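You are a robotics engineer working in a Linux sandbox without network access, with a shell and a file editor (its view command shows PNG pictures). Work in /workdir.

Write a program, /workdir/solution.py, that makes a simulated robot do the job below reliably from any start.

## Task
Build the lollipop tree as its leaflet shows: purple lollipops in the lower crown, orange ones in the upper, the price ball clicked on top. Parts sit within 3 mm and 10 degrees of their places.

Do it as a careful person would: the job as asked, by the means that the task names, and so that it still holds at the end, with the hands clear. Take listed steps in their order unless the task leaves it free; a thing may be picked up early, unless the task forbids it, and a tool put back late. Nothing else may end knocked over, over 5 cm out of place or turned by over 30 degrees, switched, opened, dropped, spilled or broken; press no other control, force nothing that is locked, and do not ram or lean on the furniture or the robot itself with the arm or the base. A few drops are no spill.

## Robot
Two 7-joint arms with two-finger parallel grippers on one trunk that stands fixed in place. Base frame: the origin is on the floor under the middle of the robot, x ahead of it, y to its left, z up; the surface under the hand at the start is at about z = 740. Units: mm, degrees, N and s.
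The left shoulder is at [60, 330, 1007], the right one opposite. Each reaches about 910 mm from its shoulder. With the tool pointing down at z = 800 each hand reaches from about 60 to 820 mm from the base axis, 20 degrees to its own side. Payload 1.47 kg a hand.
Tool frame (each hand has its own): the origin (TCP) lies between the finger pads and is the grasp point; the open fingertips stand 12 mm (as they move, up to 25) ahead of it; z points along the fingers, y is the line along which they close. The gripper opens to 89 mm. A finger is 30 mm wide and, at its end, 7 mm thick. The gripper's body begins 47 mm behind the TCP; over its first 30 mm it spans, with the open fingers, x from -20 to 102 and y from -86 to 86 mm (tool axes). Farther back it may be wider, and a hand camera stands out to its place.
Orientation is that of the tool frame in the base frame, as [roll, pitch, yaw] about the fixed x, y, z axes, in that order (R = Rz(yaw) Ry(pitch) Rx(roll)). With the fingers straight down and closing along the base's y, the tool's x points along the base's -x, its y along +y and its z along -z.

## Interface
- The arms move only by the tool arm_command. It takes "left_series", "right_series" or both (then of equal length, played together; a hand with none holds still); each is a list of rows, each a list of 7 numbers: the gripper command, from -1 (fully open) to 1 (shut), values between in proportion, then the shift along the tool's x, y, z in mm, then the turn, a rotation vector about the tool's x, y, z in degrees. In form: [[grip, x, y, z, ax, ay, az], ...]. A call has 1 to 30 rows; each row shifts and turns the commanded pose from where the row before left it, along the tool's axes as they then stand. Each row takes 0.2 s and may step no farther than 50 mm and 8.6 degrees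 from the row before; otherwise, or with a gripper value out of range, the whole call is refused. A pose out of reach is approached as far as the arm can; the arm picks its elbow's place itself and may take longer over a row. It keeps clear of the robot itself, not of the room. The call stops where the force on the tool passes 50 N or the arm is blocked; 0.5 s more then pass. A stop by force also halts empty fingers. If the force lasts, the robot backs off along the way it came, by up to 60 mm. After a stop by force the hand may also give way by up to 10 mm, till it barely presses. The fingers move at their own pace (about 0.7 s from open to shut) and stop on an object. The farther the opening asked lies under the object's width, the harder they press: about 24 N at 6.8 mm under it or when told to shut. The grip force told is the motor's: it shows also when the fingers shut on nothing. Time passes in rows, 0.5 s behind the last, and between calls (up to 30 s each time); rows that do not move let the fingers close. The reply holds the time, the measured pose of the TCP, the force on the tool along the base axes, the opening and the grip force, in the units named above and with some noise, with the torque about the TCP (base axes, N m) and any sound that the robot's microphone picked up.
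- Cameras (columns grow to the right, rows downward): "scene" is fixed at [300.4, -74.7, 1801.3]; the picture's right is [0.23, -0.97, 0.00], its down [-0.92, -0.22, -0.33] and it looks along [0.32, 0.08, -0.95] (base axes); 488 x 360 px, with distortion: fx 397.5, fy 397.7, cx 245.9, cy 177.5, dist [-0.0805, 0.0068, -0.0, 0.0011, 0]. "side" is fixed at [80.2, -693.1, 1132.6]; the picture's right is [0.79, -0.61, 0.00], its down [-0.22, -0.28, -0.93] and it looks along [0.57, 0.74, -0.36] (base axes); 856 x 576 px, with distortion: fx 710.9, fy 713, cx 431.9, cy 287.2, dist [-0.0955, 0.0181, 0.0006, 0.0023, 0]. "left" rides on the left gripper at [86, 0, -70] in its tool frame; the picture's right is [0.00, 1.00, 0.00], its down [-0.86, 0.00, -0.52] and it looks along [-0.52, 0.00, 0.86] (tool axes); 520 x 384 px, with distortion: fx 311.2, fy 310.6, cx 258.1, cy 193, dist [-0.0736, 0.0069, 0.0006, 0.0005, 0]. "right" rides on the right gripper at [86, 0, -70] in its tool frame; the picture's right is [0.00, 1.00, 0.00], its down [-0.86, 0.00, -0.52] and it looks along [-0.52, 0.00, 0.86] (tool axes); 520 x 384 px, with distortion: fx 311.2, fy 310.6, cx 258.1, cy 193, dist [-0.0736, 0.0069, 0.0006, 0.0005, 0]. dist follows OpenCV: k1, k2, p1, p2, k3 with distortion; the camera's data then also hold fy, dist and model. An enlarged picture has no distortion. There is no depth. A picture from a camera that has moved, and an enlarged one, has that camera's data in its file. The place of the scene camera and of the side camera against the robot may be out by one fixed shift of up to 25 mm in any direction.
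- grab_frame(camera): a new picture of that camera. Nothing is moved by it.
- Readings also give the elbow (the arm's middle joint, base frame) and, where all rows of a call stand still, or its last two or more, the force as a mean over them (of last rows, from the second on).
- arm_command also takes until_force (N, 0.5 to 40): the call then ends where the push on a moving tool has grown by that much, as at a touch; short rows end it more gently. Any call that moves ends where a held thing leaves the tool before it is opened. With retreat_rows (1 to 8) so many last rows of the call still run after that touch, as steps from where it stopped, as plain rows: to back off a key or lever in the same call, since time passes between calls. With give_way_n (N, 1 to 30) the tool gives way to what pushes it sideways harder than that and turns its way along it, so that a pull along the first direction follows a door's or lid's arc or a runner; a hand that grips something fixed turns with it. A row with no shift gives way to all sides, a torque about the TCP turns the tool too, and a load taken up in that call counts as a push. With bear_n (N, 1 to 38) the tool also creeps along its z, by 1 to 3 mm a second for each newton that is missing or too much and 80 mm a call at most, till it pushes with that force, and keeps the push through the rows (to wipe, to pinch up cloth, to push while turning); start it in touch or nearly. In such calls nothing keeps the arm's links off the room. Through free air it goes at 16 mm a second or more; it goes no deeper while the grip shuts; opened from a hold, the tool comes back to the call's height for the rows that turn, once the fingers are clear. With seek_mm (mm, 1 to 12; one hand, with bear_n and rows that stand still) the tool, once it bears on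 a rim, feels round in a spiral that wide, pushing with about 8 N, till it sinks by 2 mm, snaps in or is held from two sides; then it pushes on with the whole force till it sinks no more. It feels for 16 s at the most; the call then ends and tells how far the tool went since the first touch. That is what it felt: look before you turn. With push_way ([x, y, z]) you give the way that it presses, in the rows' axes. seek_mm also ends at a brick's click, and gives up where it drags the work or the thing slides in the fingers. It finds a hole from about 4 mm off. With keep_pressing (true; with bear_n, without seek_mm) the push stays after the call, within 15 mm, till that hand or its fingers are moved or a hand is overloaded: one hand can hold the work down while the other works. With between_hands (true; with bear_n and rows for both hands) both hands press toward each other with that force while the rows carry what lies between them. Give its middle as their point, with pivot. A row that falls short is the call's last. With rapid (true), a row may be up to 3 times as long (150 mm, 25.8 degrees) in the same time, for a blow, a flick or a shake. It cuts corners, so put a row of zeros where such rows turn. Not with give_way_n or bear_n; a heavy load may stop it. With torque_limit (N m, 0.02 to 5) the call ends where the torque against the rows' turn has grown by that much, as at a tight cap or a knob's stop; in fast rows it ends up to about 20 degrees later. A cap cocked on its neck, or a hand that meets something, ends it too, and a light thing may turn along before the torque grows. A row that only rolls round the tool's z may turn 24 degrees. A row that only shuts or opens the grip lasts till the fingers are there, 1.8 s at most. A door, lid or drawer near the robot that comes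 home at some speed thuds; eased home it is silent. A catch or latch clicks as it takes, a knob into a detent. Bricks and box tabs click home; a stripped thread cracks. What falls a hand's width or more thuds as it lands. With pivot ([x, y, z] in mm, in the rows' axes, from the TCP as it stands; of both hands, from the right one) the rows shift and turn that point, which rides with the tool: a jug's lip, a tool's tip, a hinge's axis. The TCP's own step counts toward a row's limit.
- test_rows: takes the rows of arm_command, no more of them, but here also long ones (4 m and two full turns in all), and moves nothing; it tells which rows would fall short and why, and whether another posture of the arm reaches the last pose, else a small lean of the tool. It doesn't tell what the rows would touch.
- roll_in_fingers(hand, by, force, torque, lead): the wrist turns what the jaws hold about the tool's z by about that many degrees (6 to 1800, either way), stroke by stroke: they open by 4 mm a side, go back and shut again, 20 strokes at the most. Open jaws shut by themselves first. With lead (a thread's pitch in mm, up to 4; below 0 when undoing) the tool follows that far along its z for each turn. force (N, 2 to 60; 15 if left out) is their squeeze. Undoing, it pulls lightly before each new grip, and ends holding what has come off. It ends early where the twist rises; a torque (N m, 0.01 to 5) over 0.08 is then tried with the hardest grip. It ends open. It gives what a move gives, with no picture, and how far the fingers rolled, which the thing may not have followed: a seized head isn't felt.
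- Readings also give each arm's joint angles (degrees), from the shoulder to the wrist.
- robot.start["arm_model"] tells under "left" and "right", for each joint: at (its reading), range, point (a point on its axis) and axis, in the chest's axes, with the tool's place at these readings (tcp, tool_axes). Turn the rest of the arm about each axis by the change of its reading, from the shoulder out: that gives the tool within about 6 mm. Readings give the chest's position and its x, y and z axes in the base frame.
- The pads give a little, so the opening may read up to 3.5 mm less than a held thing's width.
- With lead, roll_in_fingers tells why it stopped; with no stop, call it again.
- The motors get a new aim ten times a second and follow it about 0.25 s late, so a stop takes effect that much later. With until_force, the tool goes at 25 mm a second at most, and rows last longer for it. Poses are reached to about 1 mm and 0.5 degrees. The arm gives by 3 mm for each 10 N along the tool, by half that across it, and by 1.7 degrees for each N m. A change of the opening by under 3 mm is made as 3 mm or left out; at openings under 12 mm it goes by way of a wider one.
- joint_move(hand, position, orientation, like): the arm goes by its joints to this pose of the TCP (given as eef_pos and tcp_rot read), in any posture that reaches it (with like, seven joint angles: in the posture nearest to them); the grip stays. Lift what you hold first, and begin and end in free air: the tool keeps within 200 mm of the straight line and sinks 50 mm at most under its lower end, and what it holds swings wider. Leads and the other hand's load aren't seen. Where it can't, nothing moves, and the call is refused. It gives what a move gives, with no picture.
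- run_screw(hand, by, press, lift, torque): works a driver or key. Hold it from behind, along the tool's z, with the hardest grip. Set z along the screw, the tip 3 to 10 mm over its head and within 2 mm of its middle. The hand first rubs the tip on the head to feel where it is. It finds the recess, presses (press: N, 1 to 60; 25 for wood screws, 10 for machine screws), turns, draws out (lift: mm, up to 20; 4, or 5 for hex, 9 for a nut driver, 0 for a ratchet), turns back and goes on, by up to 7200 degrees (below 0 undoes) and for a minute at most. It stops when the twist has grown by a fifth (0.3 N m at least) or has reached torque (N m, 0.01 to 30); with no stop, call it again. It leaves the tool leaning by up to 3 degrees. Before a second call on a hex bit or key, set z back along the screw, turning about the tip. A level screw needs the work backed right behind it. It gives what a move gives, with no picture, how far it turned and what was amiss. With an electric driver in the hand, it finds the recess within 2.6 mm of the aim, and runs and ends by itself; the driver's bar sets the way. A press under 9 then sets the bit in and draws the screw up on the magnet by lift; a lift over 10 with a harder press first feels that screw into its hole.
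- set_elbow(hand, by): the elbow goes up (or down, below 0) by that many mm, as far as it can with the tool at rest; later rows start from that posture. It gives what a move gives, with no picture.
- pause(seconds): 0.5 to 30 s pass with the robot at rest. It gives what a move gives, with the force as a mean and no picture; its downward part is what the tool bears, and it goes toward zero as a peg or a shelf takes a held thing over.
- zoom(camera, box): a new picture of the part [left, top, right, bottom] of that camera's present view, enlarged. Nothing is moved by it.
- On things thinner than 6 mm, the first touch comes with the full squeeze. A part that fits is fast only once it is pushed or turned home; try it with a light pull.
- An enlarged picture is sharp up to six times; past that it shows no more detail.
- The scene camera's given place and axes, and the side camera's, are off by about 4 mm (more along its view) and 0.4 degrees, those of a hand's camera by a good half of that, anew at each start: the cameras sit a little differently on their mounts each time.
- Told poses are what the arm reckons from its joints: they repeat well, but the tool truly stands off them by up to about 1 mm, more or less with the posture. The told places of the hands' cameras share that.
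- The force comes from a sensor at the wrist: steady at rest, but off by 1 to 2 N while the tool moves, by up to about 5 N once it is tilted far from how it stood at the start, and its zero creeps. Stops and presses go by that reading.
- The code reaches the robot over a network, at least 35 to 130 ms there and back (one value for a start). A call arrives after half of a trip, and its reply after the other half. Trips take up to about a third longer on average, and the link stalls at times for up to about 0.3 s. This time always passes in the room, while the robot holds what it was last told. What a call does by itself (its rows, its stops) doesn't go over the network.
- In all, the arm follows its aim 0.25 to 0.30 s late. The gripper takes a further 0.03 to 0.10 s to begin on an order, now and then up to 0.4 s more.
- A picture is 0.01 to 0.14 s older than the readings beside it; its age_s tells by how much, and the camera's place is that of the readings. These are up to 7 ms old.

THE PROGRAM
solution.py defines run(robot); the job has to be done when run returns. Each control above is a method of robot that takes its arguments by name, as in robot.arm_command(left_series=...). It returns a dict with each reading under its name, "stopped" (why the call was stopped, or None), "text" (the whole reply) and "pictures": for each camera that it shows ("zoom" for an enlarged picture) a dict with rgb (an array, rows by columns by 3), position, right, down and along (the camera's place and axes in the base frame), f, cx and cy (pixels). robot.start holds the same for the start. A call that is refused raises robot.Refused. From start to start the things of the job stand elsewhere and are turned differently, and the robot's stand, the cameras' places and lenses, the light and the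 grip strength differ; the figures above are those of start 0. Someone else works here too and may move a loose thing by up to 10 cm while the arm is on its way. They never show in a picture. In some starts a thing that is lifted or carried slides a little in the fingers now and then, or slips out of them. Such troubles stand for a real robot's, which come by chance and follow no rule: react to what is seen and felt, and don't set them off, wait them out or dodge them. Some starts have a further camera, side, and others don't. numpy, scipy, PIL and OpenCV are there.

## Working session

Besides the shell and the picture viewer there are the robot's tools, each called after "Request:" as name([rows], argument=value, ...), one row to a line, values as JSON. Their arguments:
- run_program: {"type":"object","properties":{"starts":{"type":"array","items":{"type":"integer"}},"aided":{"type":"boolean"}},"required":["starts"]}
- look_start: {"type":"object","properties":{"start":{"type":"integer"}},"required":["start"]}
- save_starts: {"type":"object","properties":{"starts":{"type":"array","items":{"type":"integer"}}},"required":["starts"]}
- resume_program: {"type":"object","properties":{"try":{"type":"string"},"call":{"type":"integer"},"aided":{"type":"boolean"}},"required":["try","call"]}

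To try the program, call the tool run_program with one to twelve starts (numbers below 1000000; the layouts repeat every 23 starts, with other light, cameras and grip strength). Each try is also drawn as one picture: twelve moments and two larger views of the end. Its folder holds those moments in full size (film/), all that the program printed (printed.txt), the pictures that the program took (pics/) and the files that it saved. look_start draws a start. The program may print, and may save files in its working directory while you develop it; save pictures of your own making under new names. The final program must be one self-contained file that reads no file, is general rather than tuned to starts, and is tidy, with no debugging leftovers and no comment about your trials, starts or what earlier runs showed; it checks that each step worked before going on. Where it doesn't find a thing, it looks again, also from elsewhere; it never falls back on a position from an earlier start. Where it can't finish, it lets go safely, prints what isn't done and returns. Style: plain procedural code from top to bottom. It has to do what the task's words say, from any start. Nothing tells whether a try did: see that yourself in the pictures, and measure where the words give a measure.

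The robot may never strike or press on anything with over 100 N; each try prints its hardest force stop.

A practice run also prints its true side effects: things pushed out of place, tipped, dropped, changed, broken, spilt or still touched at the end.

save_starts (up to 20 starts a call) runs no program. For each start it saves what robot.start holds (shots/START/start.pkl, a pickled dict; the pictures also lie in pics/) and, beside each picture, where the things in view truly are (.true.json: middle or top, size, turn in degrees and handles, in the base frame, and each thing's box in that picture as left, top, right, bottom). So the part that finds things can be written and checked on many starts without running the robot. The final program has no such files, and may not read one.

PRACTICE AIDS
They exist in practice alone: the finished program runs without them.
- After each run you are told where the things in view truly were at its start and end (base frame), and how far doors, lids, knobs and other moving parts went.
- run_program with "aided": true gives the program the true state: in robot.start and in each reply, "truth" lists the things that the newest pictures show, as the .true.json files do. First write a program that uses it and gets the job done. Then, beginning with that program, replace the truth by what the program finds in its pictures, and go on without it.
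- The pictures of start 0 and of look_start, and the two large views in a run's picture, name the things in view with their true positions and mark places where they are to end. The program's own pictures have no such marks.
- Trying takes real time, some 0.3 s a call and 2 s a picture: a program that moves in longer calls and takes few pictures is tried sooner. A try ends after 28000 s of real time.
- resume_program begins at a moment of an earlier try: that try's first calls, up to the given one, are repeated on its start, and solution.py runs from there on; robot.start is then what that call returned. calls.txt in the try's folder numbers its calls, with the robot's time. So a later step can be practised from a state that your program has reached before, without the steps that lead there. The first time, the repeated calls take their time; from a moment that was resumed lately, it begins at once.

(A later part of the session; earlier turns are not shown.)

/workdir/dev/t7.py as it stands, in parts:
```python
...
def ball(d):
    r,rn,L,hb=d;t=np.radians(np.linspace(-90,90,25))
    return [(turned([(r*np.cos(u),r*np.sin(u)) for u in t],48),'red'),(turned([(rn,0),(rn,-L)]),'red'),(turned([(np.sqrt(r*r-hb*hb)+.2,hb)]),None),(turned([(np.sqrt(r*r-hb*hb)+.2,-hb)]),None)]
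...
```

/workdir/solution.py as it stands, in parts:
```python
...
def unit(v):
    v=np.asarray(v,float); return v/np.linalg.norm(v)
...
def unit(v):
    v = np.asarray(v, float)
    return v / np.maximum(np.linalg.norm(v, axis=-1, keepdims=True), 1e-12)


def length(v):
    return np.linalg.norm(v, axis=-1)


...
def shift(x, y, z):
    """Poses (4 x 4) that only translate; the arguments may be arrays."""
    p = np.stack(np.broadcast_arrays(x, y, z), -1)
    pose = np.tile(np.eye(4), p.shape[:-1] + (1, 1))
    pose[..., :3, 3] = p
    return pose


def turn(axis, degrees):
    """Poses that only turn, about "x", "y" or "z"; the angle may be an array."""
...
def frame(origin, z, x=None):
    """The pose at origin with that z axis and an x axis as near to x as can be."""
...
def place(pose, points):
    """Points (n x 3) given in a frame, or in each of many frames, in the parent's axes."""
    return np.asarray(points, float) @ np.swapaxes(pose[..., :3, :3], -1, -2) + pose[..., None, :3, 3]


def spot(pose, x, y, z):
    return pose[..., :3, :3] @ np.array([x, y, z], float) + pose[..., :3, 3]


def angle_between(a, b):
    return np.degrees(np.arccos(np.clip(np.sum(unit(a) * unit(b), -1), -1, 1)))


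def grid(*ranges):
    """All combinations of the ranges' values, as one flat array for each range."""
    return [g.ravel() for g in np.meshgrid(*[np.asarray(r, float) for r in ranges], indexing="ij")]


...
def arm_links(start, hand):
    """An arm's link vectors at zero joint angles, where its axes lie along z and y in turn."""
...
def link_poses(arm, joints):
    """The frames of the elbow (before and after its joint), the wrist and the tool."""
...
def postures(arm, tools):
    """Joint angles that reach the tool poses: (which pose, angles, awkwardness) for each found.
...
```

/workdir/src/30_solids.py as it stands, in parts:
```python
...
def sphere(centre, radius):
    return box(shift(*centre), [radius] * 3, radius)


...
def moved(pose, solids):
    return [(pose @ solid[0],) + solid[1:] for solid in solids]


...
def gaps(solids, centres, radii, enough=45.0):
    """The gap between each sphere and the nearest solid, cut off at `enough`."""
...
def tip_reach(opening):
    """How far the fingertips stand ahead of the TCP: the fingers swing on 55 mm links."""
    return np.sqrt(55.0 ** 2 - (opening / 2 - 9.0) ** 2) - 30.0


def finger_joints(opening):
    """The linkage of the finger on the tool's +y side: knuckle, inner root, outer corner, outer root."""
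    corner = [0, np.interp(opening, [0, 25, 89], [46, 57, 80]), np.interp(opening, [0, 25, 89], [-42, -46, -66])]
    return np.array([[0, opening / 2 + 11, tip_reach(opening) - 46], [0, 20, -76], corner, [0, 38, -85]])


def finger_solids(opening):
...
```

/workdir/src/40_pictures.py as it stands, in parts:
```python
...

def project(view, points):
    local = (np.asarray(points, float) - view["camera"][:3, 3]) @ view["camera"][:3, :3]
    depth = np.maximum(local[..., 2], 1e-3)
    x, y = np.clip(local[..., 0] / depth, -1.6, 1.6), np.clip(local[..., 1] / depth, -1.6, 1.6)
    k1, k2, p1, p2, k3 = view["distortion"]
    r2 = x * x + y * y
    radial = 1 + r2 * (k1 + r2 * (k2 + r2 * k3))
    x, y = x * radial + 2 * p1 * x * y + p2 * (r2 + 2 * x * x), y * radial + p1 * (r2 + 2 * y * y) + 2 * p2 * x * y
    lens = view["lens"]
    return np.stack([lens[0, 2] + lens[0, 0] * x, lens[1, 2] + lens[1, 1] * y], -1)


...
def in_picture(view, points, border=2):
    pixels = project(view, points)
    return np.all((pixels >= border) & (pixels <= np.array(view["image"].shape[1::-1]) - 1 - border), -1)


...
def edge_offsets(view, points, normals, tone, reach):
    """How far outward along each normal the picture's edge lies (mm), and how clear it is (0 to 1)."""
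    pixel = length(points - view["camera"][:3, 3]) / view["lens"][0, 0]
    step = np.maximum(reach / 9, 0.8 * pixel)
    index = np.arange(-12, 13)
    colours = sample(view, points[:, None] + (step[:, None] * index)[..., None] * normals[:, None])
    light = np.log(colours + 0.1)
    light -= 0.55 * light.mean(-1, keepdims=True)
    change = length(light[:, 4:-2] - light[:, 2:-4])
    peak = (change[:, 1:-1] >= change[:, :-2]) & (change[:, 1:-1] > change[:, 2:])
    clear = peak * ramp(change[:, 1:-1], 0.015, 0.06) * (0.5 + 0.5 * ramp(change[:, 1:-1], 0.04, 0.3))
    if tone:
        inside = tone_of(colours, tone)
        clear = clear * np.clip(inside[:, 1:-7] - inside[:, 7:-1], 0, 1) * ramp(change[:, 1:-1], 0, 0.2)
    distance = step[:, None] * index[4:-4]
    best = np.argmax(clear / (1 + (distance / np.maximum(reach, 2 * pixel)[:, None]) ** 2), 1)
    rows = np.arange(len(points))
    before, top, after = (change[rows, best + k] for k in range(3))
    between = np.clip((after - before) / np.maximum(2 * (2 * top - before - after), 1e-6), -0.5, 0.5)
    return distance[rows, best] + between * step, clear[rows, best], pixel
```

View /workdir/pics/b.png

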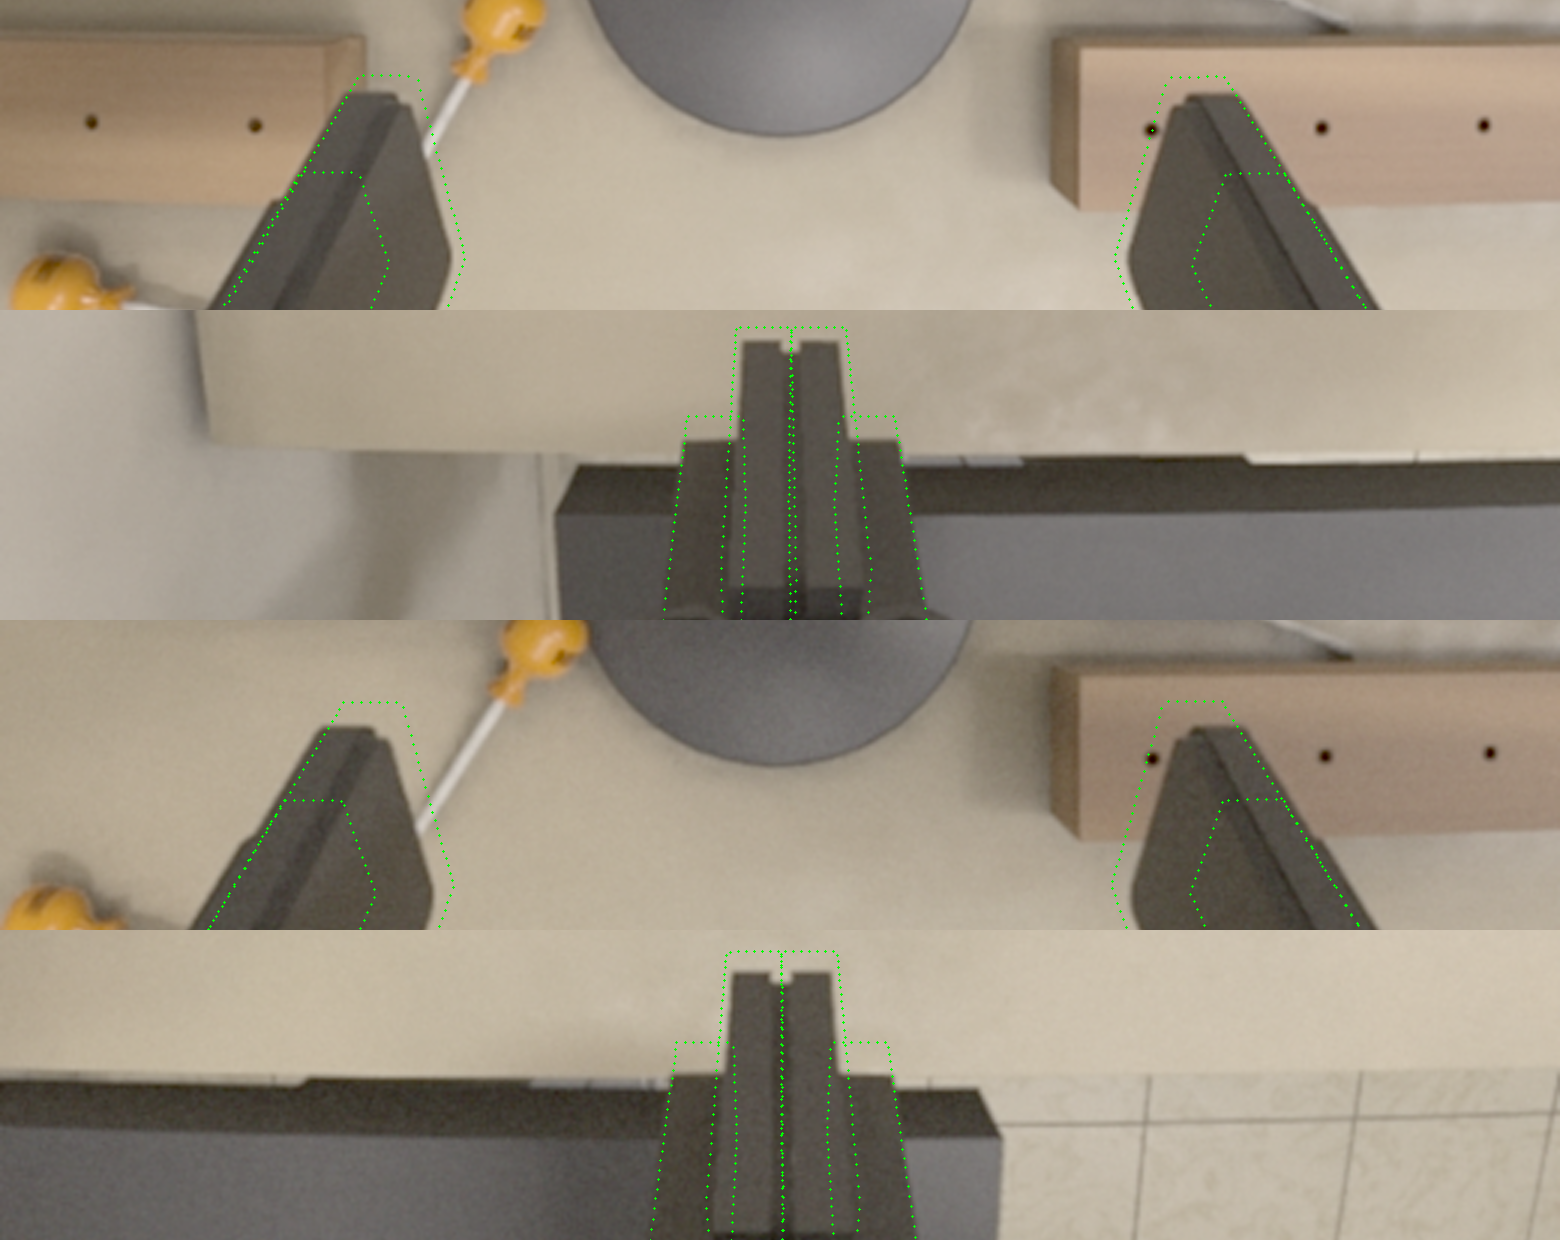

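```bash
cd /workdir
cat > src/00_header.py <<'EOF'
"""Builds the lollipop tree: wide crown, spacer, narrow crown, price ball, purple and orange lollipops.

The hand cameras find the room and the parts, whose outlines are fitted to the pictures. Each part
is gripped so that the same hold also reaches its seat; where no such hold exists, it is first laid
down somewhere handier. It is measured again in the fingers, put in by feel and checked by sight.
Units are mm, degrees and N; poses are 4 x 4 matrices in the base frame.
"""
import cv2
import numpy as np
from numpy.linalg import inv
from scipy import ndimage
from scipy.spatial.transform import Rotation

UP = np.array([0.0, 0.0, 1.0])
TABLE = 740.0
FULL_OPENING = 89.0
CAMERA_PLACE, CAMERA_PITCH = [85.5, 0.0, -70.5], 31.1

BASE_TOP, POST_SHOULDER, POST_TOP = 10.0, 135.0, 154.0
HUB_HEIGHT, SPACER_HEIGHT = 42.0, 30.0
HEAD_RADIUS, STICK_LENGTH, TUBE_DEPTH = 12.25, 82.8, 26.0
BALL_RADIUS, NECK_LENGTH = 17.85, 30.15
# The first tube's azimuth from a corner of the bore, its mouth's radius and height, and its lean.
TUBES = {"wide crown": (36.0, 45.1, 28.25, 35.0), "narrow crown": (0.0, 30.0, 31.4, 20.0)}
# Where the origin of each part sits on the post, over the stand's foot.
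SEAT_HEIGHT = {"wide crown": BASE_TOP, "spacer": BASE_TOP + HUB_HEIGHT,
               "narrow crown": BASE_TOP + HUB_HEIGHT + SPACER_HEIGHT, "price ball": 172.0}
CROWN_OF = {"purple lollipop": "wide crown", "orange lollipop": "narrow crown"}
STEPS = list(SEAT_HEIGHT) + ["purple lollipop"] * 5 + ["orange lollipop"] * 5

# The table's colour under white light; then each tone's hue, hue width and range of saturation.
TABLE_COLOUR = np.array([1.0, 0.97, 0.8])
HUES = {"orange": (31, 10, 0.64, 2), "yellow": (47, 9, 0.56, 2), "red": (2, 13, 0.48, 2),
        "purple": (295, 32, 0.3, 2), "blue": (215, 25, 0.33, 2), "wood": (30, 10, 0.33, 0.64)}
EOF
cat > src/35_shapes.py <<'EOF'


# ---------------------------------------------------------------- shapes of the things
# A thing's z axis points up when it is built in. Its shape holds: outlines (convex bodies by their
# corners, with a tone), solids, and for parts the rests (tilt and height of the origin as it lies),
# marks (points that show a tone), grips (frame on the gripped body's axis, width) and spheres.

def turned(profile, sides=36):
    """The corners of a body turned about z from (radius, height) pairs."""
    angles = np.arange(sides) * 2 * np.pi / sides
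    return np.concatenate([np.c_[r * np.cos(angles), r * np.sin(angles), np.full(sides, z)] for r, z in profile])


def beads(a, b, radius, count):
    """A row of spheres (x, y, z, radius) from a to b."""
    return np.c_[np.linspace(a, b, count), np.full(count, radius)]


def tube_frames(kind):
    """The frames at a crown's five mouths, with z pointing out of the tube."""
    azimuth, radius, height, lean = TUBES[kind]
    return turn("z", azimuth + 72 * np.arange(5)) @ shift(radius, 0, height) @ turn("y", lean)


def rest_poses(corners, downs):
    """The poses in which a body lies on the table with each of these directions of its own down."""
    poses = inv(frame([0, 0, 0], -unit(downs)))
    return shift(0, 0, TABLE - place(poses, corners)[..., 2].min(-1)) @ poses


def crown_shape(kind, tone):
    tubes = tube_frames(kind)
    bodies = [turned([(15, 0), (15, HUB_HEIGHT)])] + [place(t, turned([(6, 0), (6, -29.4)], 20)) for t in tubes]
    corners = np.concatenate(bodies)
    between = turn("z", TUBES[kind][0] + 36) @ turn("y", -np.arange(0, 181.0))
    downs = spot(between, 0, 0, -1)
    height = ((corners - [0, 0, 19]) @ downs.T).max(0)
    stable = np.flatnonzero(height == ndimage.minimum_filter1d(height, 25))
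    spheres = np.concatenate([beads([0, 0, 9], [0, 0, 33], 16, 3)]
                             + [beads(spot(t, 0, 0, -26), spot(t, 0, 0, -3), 7, 4) for t in tubes])
    return {"tone": tone, "outlines": [(body, tone) for body in bodies], "middle": [0, 0, 21],
            "solids": [rod([0, 0, 0], [0, 0, HUB_HEIGHT], 15)] + [rod(t[:3, 3], spot(t, 0, 0, -29.4), 6) for t in tubes],
            "rests": rest_poses(corners, downs[stable]), "spheres": spheres,
            "marks": np.concatenate([b[::3] * 0.85 + b.mean(0) * 0.15 for b in bodies]),
            "grips": [(shift(0, 0, HUB_HEIGHT - 3), 30.0)] + [(t @ shift(0, 0, -22), 12.0) for t in tubes]}


def spacer_shape():
    body = turned([(12.5, 0), (12.5, SPACER_HEIGHT)])
    return {"tone": "white", "middle": [0, 0, 15], "solids": [rod([0, 0, 0], [0, 0, SPACER_HEIGHT], 12.5)],
            "outlines": [(body, None), (turned([(10.9, SPACER_HEIGHT)], 5), None)],
            "rests": rest_poses(body, [[0, 0, -1], [1, 0, 0]]), "spheres": beads([0, 0, 8], [0, 0, 22], 14, 2),
            "marks": turned([(11, 29), (11, 20), (11, 10)], 12), "grips": [(shift(0, 0, 19), 25.0)]}


def ball_shape():
    latitudes = np.radians(np.linspace(-90, 90, 21))
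    body = turned(BALL_RADIUS * np.c_[np.cos(latitudes), np.sin(latitudes)], 44)
    neck = turned([(9.55, -14), (9.55, -NECK_LENGTH)])
    return {"tone": "red", "middle": [0, 0, 0],
            "outlines": [(body, "red"), (neck, "red"), (turned([(16.95, 6.2)]), None), (turned([(16.95, -6.2)]), None)],
            "solids": [sphere([0, 0, 0], BALL_RADIUS), rod([0, 0, -10], [0, 0, -NECK_LENGTH], 9.55)],
            "rests": rest_poses(np.r_[body, neck], [[0, 0, -1], [1, 0, -0.07]]),
            "spheres": np.array([[0, 0, 0, BALL_RADIUS], [0, 0, -22, 11]]), "grips": [(np.eye(4), 35.0)]}


def lollipop_shape(tone):
    latitudes = np.radians(np.linspace(0, 90, 9))
    cap = np.c_[HEAD_RADIUS * np.cos(latitudes), 3.6 + 8.55 * np.sin(latitudes)]
    head = turned(np.r_[cap, cap * [1, -1]], 40)
    stick = turned([(2, -21), (2, 0.5 - STICK_LENGTH), (1.4, -STICK_LENGTH)], 12)
    return {"tone": tone, "middle": [0, 0, 0], "outlines": [(head, tone), (stick, None)],
            "solids": [sphere([0, 0, 0], HEAD_RADIUS + 0.3), rod([0, 0, -10], [0, 0, -24.5], 4.5),
                       rod([0, 0, -24], [0, 0, -STICK_LENGTH], 2)],
            "rests": rest_poses(np.r_[head, stick], [[1, 0, -0.13]]),
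            "spheres": np.r_[[[0, 0, 0, 12.7]], beads([0, 0, -16], [0, 0, 2 - STICK_LENGTH], 2.5, 14)],
            "grips": [(np.eye(4), 2 * HEAD_RADIUS), (shift(0, 0, -41), 4.0)]}


def stand_shape():
    post = turned([(8.05, BASE_TOP), (8.05, POST_SHOULDER), (5.7, 141.7)], 5)
    pin = turned([(4, 141.7), (4, POST_TOP - 0.8), (3.2, POST_TOP)], 20)
    return {"tone": "black", "middle": [0, 0, 8],
            "outlines": [(turned([(66, 0), (66, 7.8)], 90), "grey"), (post, None), (pin, None)],
            "solids": [rod([0, 0, 0], [0, 0, 8], 66), rod([0, 0, 0], [0, 0, BASE_TOP], 63),
                       rod([0, 0, 0], [0, 0, 70], 7), rod([0, 0, 70], [0, 0, POST_SHOULDER], 7),
                       rod([0, 0, POST_SHOULDER], [0, 0, POST_TOP], 4)]}


def rack_shape():
    corners = np.transpose(grid([-130, 130], [-25, 25], [0, 32]))
    return {"tone": "wood", "middle": [0, 0, 16], "outlines": [(corners, "wood")],
            "solids": [box(shift(0, 0, 16), [130, 25, 16])]}


SHAPES = {"stand": stand_shape(), "rack": rack_shape(), "spacer": spacer_shape(), "price ball": ball_shape(),
          "wide crown": crown_shape("wide crown", "yellow"), "narrow crown": crown_shape("narrow crown", "blue"),
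          "purple lollipop": lollipop_shape("purple"), "orange lollipop": lollipop_shape("orange")}

# Spheres round the hand (without its fingers), the upper arm, the forearm and the wrist.
HAND_SPHERES = np.concatenate([
    beads([0, -32, -71], [0, 32, -71], 28, 3), beads([0, -25, -100], [0, 25, -100], 34, 2),
    beads([0, -14, -135], [0, 14, -135], 40, 2), beads([-44, 0, -108], [-44, 0, -93], 22, 2),
    beads([42, 0, -117], [76, 0, -97], 10, 4), [[92, 0, -81, 20]]])
ARM_SPHERES = [np.array([[-40, 0, -140, 80], [0, 0, 0, 95]]),
               np.array([[-55, 0, 80, 88], [-78, 0, 170, 55], [-78, 0, 255, 70], [-78, 0, 342, 80]]),
               np.array([[-70, 0, -10, 52], [-76, 0, 35, 46], [-76, 0, 75, 44]])]


def finger_spheres(opening):
    tip, face = tip_reach(opening), opening / 2
    knuckle, inner, corner, outer = finger_joints(opening)
    across = np.array([8.0, 0, 0])
    spheres = np.concatenate(
        [beads([-12, face + 3.5, z], [12, face + 3.5, z], 3.5, 5) for z in tip - np.array([3.5, 9, 15, 22, 29, 36])]
        + [beads([-14.5, face + y, tip - 0.5], [14.5, face + y, tip - 0.5], 0.5, 2) for y in (0.5, 6.5)]
        + [beads([x, face + 8.5, tip - 13], [x, face + 8.5, tip - 36], 4.7, 4) for x in (-3.5, 3.5)]
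        + [beads(knuckle + x, (knuckle + inner) / 2 + x, 8.5, 3) for x in (across, -across)]
        + [beads(knuckle, corner, 10, 4)[1:], beads(corner, outer, 10, 4)[1:3]])
    return np.r_[spheres, spheres * [1, -1, 1, 1]]


def moved_spheres(pose, spheres):
    return np.c_[place(pose, spheres[:, :3]), spheres[:, 3]]


def solids_of(things):
    return [solid for thing in things for solid in moved(thing["pose"], SHAPES[thing["kind"]]["solids"])]


def corners_of(kind, pose):
    return place(pose, np.concatenate([corners for corners, _ in SHAPES[kind]["outlines"]]))


def middle_of(thing):
    return spot(thing["pose"], *SHAPES[thing["kind"]]["middle"])
EOF
cat > src/60_motion.py <<'EOF'


# ---------------------------------------------------------------- moving the arms
# `cell` holds all that is known: the robot, its arms, the room's solids, the stand and the parts.
# A step that can't go on raises RuntimeError; the main loop then clears the hands and tries anew.

def take_readings(cell, reply):
    for hand, arm in cell["arms"].items():
        if hand + "_eef_pos" in reply:
            arm["tool"] = shift(*reply[hand + "_eef_pos"])
            arm["tool"][:3, :3] = Rotation.from_euler("xyz", reply[hand + "_tcp_rot"], degrees=True).as_matrix()
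            arm["joints"] = np.array(reply[hand + "_joint angles"])
            arm["opening"] = reply[hand + "_gripper_width"]
            arm["force"] = np.array(reply[hand + "_contact_force"])


def other_arm(cell, arm):
    return next(other for other in cell["arms"].values() if other is not arm)


def loose_parts(cell):
    held = [arm["load"] for arm in cell["arms"].values()]
    return [part for part in cell["parts"] if not part["seated"] and not any(part is load for load in held)]


def tree_things(cell):
    return [thing for thing in [cell["stand"]] if thing] + [part for part in cell["parts"] if part["seated"]]


def arm_solids(arm, joints):
    links = zip(link_poses(arm, joints), ARM_SPHERES + [np.r_[HAND_SPHERES, [[0, 0, -20, 60]]]])
    return [sphere(ball[:3], ball[3]) for pose, spheres in links for ball in moved_spheres(pose, spheres)]


def obstacles(cell, but=None):
    things = [thing for thing in tree_things(cell) + loose_parts(cell) if thing is not but]
    return cell["room"] + cell["clutter"] + solids_of(things)


def least_gap(solids, poses, spheres):
    return gaps(solids, place(poses, spheres[:, :3]), spheres[:, 3]).min(-1)


def hand_gap(solids, tools, opening):
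    """The free room round the hand at each tool pose; its body counts as 4 mm larger than it is."""
    return least_gap(solids, tools, np.r_[finger_spheres(opening), HAND_SPHERES + [0, 0, 0, 4]])


def links_gap(solids, arm, joints):
    return np.min([least_gap(solids, *link) for link in zip(link_poses(arm, joints), ARM_SPHERES)], 0)


def nearest_posture(arm, tool, joints, within=360.0):
    _, options, awkward = postures(arm, tool[None])
    change = options - joints
    change[:, 0], change[:, 2] = change[:, 0] + change[:, 2], change[:, 2] / 3
    usable = np.flatnonzero(np.abs(change).max(1, initial=0) < within)
    return options[usable[np.argmin((length(change) / 30 + awkward)[usable])]] if len(usable) else None


def way_is_clear(arm, solids, start, end, margin):
    """Whether a joint move keeps its margin; close to its ends it may be as tight as they are."""
    joints = np.linspace(start, end, int(np.abs(end - start).max() / 1.5) + 8)
    tools = link_poses(arm, joints)[3]
    path = tools[:, :3, 3]
    stray = length(path - np.linspace(path[0], path[-1], len(path))).max()
    if stray > 185 or path[:, 2].min() < min(path[0, 2], path[-1, 2]) - 40:
        return False
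    rooms = [hand_gap(solids, tools, arm["opening"]), links_gap(solids, arm, joints) + 10]
    if arm["load"]:
        rooms.append(least_gap(solids, tools @ arm["hold"], SHAPES[arm["load"]["kind"]]["spheres"]))
    run = np.r_[0, np.cumsum(length(np.diff(place(tools, [[0, 0, 60], CAMERA_PLACE]), axis=0)).max(1))]
    for room in rooms:
        needed = np.minimum(room[0] - 1.5 + 0.08 * run, room[-1] - 1.5 + 0.08 * (run[-1] - run))
        if np.any(room < np.minimum(needed, margin)):
            return False
    return True


def stopovers(arm, joints):
    """Postures above the given one and drawn in toward the shoulder."""
    tool = link_poses(arm, joints)[3]
    inward = unit((arm["shoulder"] - tool[:3, 3]) * [1, 1, 0])
    steps = [UP * up + inward * back for up, back in ((50, 10), (120, 35), (210, 70), (110, 150), (300, 150), (200, -60))]
    found = [nearest_posture(arm, shift(*step) @ tool, joints, 75) for step in steps + [-70 * tool[:3, 2]]]
    return [posture for posture in found if posture is not None]


def find_route(cell, arm, goal):
    """The quickest clear chain of postures to the goal, or None."""
    other = other_arm(cell, arm)
    solids = obstacles(cell) + arm_solids(other, other["joints"])
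    start = arm["joints"]
    if way_is_clear(arm, solids, start, goal, 22):
        return [goal]
    nodes = [start, goal] + [p for joints in (start, goal, (start + goal) / 2) for p in stopovers(arm, joints)]
    nodes += [np.r_[arm["home"][:6], joints[6]] for joints in (start, goal)]
    for margin in (22, 10, 3):
        queue, reached = [(0.0, [0])], set()
        while queue:
            queue.sort(key=lambda entry: -entry[0])
            cost, chain = queue.pop()
            last = chain[-1]
            if last in reached or (last and not way_is_clear(arm, solids, nodes[chain[-2]], nodes[last], margin)):
                continue
            if last == 1:
                return [nodes[k] for k in chain[1:]]
            reached.add(last)
            for k in set(range(len(nodes))) - reached:
                detour = sum(sign * np.abs(a - b).max() for sign, a, b in
                             ((1, nodes[last], nodes[k]), (1, nodes[k], goal), (-1, nodes[last], goal)))
                queue.append((cost + detour + 35 * (k != 1), chain + [k]))
    return None


def check_load(arm, reply):
    if arm["load"] and arm["opening"] < arm["held width"] - max(2.5, 0.3 * arm["held width"]):
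        part, arm["load"] = arm["load"], None
        part["pose"], part["lost"] = arm["tool"] @ arm["hold"], True
        raise RuntimeError("the %s slipped out of the fingers" % part["kind"])
    return reply


def travel(cell, arm, goal):
    """Takes the arm by its joints to a posture, round whatever is in the way."""
    for _ in range(3):
        if np.abs(goal - arm["joints"]).max() < 1.5:
            return
        route = find_route(cell, arm, goal)
        if route is None:
            break
        for joints in route:
            tool = link_poses(arm, joints)[3]
            angles = Rotation.from_matrix(tool[:3, :3]).as_euler("xyz", degrees=True)
            try:
                reply = cell["robot"].joint_move(hand=arm["name"], position=tool[:3, 3].tolist(),
                                                 orientation=angles.tolist(), like=joints.tolist())
            except cell["robot"].Refused as refusal:
                raise RuntimeError("a move was refused: %s" % refusal)
            take_readings(cell, reply)
            arm["aim"] = arm["tool"] if reply["stopped"] else tool
            if check_load(arm, reply)["stopped"]:
                raise RuntimeError(reply["stopped"])
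            if joints is not route[-1] and np.abs(arm["joints"] - joints).max() > 20:
                break
        else:
            return
    raise RuntimeError("the %s arm finds no clear way" % arm["name"])


def rows_between(start, end, grip, step):
    """Rows for a straight move in steps of at most that many mm."""
    spin = Rotation.from_matrix(start[:3, :3].T @ end[:3, :3]).as_rotvec(degrees=True)
    way = start[:3, :3].T @ (end[:3, 3] - start[:3, 3])
    count = int(max(1, np.ceil(length(way) / step), np.ceil(length(spin) / min(step, 8))))
    return [[grip] + (Rotation.from_rotvec(-spin * k / count, degrees=True).apply(way) / count).tolist()
            + (spin / count).tolist() for k in range(count)]


def glide(cell, arm, legs, **options):
    """Moves the tool in straight lines through (pose, mm a row) legs and returns the last reply."""
    rows, start = [], arm["aim"]
    for end, step in legs:
        rows += rows_between(start, end, arm["grip"], step)
        start = end
    for first in range(0, len(rows), 30):
        reply = cell["robot"].arm_command(**{arm["name"] + "_series": rows[first:first + 30]}, **options)
        take_readings(cell, reply)
        if reply["stopped"]:
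            break
    arm["aim"] = arm["tool"] if reply["stopped"] else start
    return check_load(arm, reply)


def grip_command(opening):
    return float(np.clip(1 - 2 * opening / FULL_OPENING, -1, 1))


def set_opening(cell, arm, opening):
    if abs(grip_command(opening) - arm["grip"]) > 0.02:
        arm["grip"] = grip_command(opening)
        glide(cell, arm, [(arm["aim"], 1)])


def best_postures(cell, arm, paths, costs, solids):
    """Yields (cost, path number, posture at its first pose), the cheapest first.

    A path is a few tool poses close together, which the arm has to reach in like postures.
    """
    if not len(paths):
        return
    other = other_arm(cell, arm)
    parked = arm_solids(other, other["home"])
    which, options, awkward = postures(arm, paths[:, 0])
    total, tries = np.asarray(costs)[which] + awkward, np.zeros(len(paths), int)
    for k in np.argsort(total):
        path = paths[which[k]]
        tries[which[k]] += 1
        if tries[which[k]] not in (1, 2, 5, 6, 11, 12):
            continue
        chain = [options[k]]
        for tool in path[1:]:
            chain.append(None if chain[-1] is None else nearest_posture(arm, tool, chain[-1], 40))
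        if chain[-1] is None or hand_gap(parked, path, 50).min() < 30:
            tries[which[k]] = 99
        elif links_gap(solids + parked, arm, np.array(chain)).min() > 12:
            tries[which[k]] = 99
            yield total[k], which[k], options[k]


def go_to_any(cell, arm, tools, costs):
    """Takes the arm to the cheapest tool pose that stands well clear; returns its number, or None."""
    solids = obstacles(cell)
    clear = np.flatnonzero(hand_gap(solids, tools, arm["opening"]) > 22)
    if arm["load"]:
        spheres = SHAPES[arm["load"]["kind"]]["spheres"]
        clear = clear[least_gap(solids, tools[clear] @ arm["hold"], spheres) > 22]
    options = best_postures(cell, arm, tools[clear, None], np.asarray(costs)[clear], solids)
    for _, (_, number, joints) in zip(range(4), options):
        if find_route(cell, arm, joints):
            arm["parked"] = False
            travel(cell, arm, joints)
            return clear[number]
    return None


def hand_pose(yaw, tilt, roll=0.0):
    """A tool turn: fingers down and the camera toward yaw, then tipped so that the camera rises."""
    return turn("z", yaw) @ turn("y", -np.asarray(tilt)) @ turn("x", 180 + np.asarray(roll))


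def choose_home(cell, arm):
    """A resting posture, high and drawn in, turned away from the other arm as far as the room lets it."""
    for yaw in np.sign(arm["shoulder"][1]) * np.array([40, 25, 12, 0] if len(cell["room"]) > 1 else [0]):
        tool = shift(*arm["shoulder"]) @ turn("z", yaw) @ shift(285, 0, 110) @ hand_pose(0, 25)
        _, options, awkward = postures(arm, tool[None])
        arm["home"] = options[np.argmin(awkward)]
        if min(links_gap(cell["room"], arm, arm["home"]), hand_gap(cell["room"], tool, FULL_OPENING)) > 40:
            return


def park(cell, arm):
    if not arm["parked"]:
        travel(cell, arm, arm["home"])
        arm["parked"] = True
EOF
python3 - <<'EOF'
s=open('/workdir/src/40_pictures.py').read()
s=s.replace('''    light = np.log(colours + 0.1)
    light -= 0.55 * light.mean(-1, keepdims=True)
''','''    light = (colours - 0.55 * colours.mean(-1, keepdims=True)) / (colours.mean((1, 2), keepdims=True) + 0.1)
''')
s=s.replace('''def project(view, points):''','''def make_view(arm, picture):
    told = np.eye(4)
    told[:3] = np.c_[picture["right"], picture["down"], picture["along"], picture["position"]]
    focal = picture["f"]
    image = (picture["rgb"] / arm["table colour"] * TABLE_COLOUR).astype(np.float32)
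    return {"told": told, "camera": told @ arm["mount"], "image": cv2.GaussianBlur(image, (0, 0), 0.7),
            "lens": np.array([[focal, 0, picture["cx"]], [0, picture.get("fy", focal), picture["cy"]], [0, 0, 1]]),
            "distortion": np.array(picture.get("dist", np.zeros(5)), float),
            "fingers": moved(arm["tool"], finger_solids(arm["opening"]))}


def camera_in_tool():
    return shift(*CAMERA_PLACE) @ turn("y", -CAMERA_PITCH) @ turn("z", 90)


def look(cell, arm, points=None, border=8.0):
    """A picture from the hand's camera: whole, or enlarged to the points and a border (mm) round them."""
    robot, hand = cell["robot"], arm["name"]
    if points is not None:
        whole = dict(make_view(arm, robot.start["pictures"][hand]), camera=arm["tool"] @ camera_in_tool())
        size = np.array(whole["image"].shape[1::-1])
        pixels = np.clip(project(whole, points), 0, size)
        pad = border * whole["lens"][0, 0] / length(points - whole["camera"][:3, 3]).mean()
        share = max(np.max((np.ptp(pixels, axis=0) + 2 * pad) / size), 1 / 6)
        if share < 0.85:
            corner = np.clip((pixels.min(0) + pixels.max(0) - share * size) / 2, 0, (1 - share) * size)
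            reply = robot.zoom(camera=hand, box=[int(v) for v in np.r_[corner, corner + share * size]])
            return make_view(arm, reply["pictures"]["zoom"])
    return make_view(arm, robot.grab_frame(camera=hand)["pictures"][hand])


def project(view, points):''')
open('/workdir/src/40_pictures.py','w').write(s)
EOF
cat src/00* src/10* src/20* src/3* src/40* src/60* > solution.py; cat >> solution.py <<'EOF'
import pickle
def camera_tools(eye,target,yaws):
    a=np.radians(yaws);back=-np.c_[np.cos(a),np.sin(a),0*a]
    return frame(eye,np.tile(np.asarray(target,float)-eye,(len(a),1)),back)@turn('z',-90)@inv(camera_in_tool())
def run(robot):
    cell={'robot':robot,'arms':{},'room':[box(shift(700,0,TABLE-50),[520,2000,50])],'clutter':[],'parts':[],'stand':None}
    for h in('left','right'):
        cell['arms'][h]=dict(arm_links(robot.start,h),name=h,mount=np.eye(4),grip=-1.,load=None,parked=False)
        cell['arms'][h]['table colour']=np.array([140,128,100.])
    take_readings(cell,robot.start)
    for a in cell['arms'].values(): a['aim']=a['tool'];choose_home(cell,a)
    rec=[];truth={}
    mv=make_view
    def note(r):
        for t in r.get('truth') or []: truth[(t['name'],tuple(t['centre']))]=t
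    note(robot.start)
    def lk(label,a,pts=None):
        global make_view
        last=[]
        def mv2(arm,p): last.append(p);return mv(arm,p)
        make_view=mv2;v=look(cell,a,pts);make_view=mv
        rec.append((label,a['name'],last[-1],a['tool'],a['opening']));return v
    for a in cell['arms'].values():
        set_opening(cell,a,0);park(cell,a)
    note(robot.grab_frame(camera='scene'))
    st=[t for t in truth.values() if 'stand' in t['name']][0]
    cell['stand']={'kind':'stand','pose':shift(*st['centre'][:2],740)}
    for a in cell['arms'].values():
        s=np.sign(a['shoulder'][1]);done=set()
        for k,(eye,tg) in enumerate([([440,s*300,1250],[440,s*300,740]),([640,s*230,1250],[730,s*290,740])]):
            print(go_to_any(cell,a,camera_tools(eye,tg,[0]),[0]),a['joints'])
            v=lk(('survey',k),a)
            for key,t in truth.items():
                P=np.array([t['centre']])
                if ('lollipop'==t['name'] or t['name'].split()[-1] in('crown','spacer','ball')) and in_picture(v,P,20)[0] and (P[0,0]>560)==k and P[0,1]*s>-40:
                    lk(('part',t),a,P+np.r_[np.eye(3),-np.eye(3)][[0,1,3,4]]*(max(t['size'])*(.9 if 'lol' in t['name'] else .6)))
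        S=cell['stand']['pose'][:3,3];az=np.degrees(np.arctan2(*(S-a['shoulder'])[1::-1]))
        for sg in(1,-1):
            off=np.arange(60,20,-5)
            print(go_to_any(cell,a,camera_tools(S+[0,0,320],S,az+sg*off),(60-off)/15),a['joints'])
            lk(('stand',st),a,corners_of('stand',cell['stand']['pose']));lk(('post',st),a,S+[[0,0,150]])
        park(cell,a)
    pickle.dump((rec,list(truth.values())),open('rec.pkl','wb'))
EOF
python3 -c "
exec(open('solution.py').read())
for k,s in SHAPES.items():
    if 'rests' in s: print(k,[(round(float(angle_between(r[:3,2],UP))),round(r[2,3],1)) for r in s['rests']])
print(camera_in_tool().round(2)); print(camera_tools([440,300,1250],[440,300,740],[0]).round(2))
"
```

```text
spacer [(0, np.float64(740.0)), (90, np.float64(752.5))]
price ball [(0, np.float64(770.2)), (86, np.float64(757.8))]
wide crown [(0, np.float64(740.0)), (180, np.float64(782.0))]
narrow crown [(0, np.float64(740.0)), (73, np.float64(760.3)), (180, np.float64(782.0))]
purple lollipop [(83, np.float64(752.6))]
orange lollipop [(83, np.float64(752.6))]
[[  0.    -0.86  -0.52  85.5 ]
 [  1.     0.     0.     0.  ]
 [  0.    -0.52   0.86 -70.5 ]
 [  0.     0.     0.     1.  ]]
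[[[ 8.60000e-01 -0.00000e+00  5.20000e-01  4.03200e+02]
  [-0.00000e+00 -1.00000e+00 -0.00000e+00  3.00000e+02]
  [ 5.20000e-01 -0.00000e+00 -8.60000e-01  1.14547e+03]
  [ 0.00000e+00  0.00000e+00  0.00000e+00  1.00000e+00]]]
```

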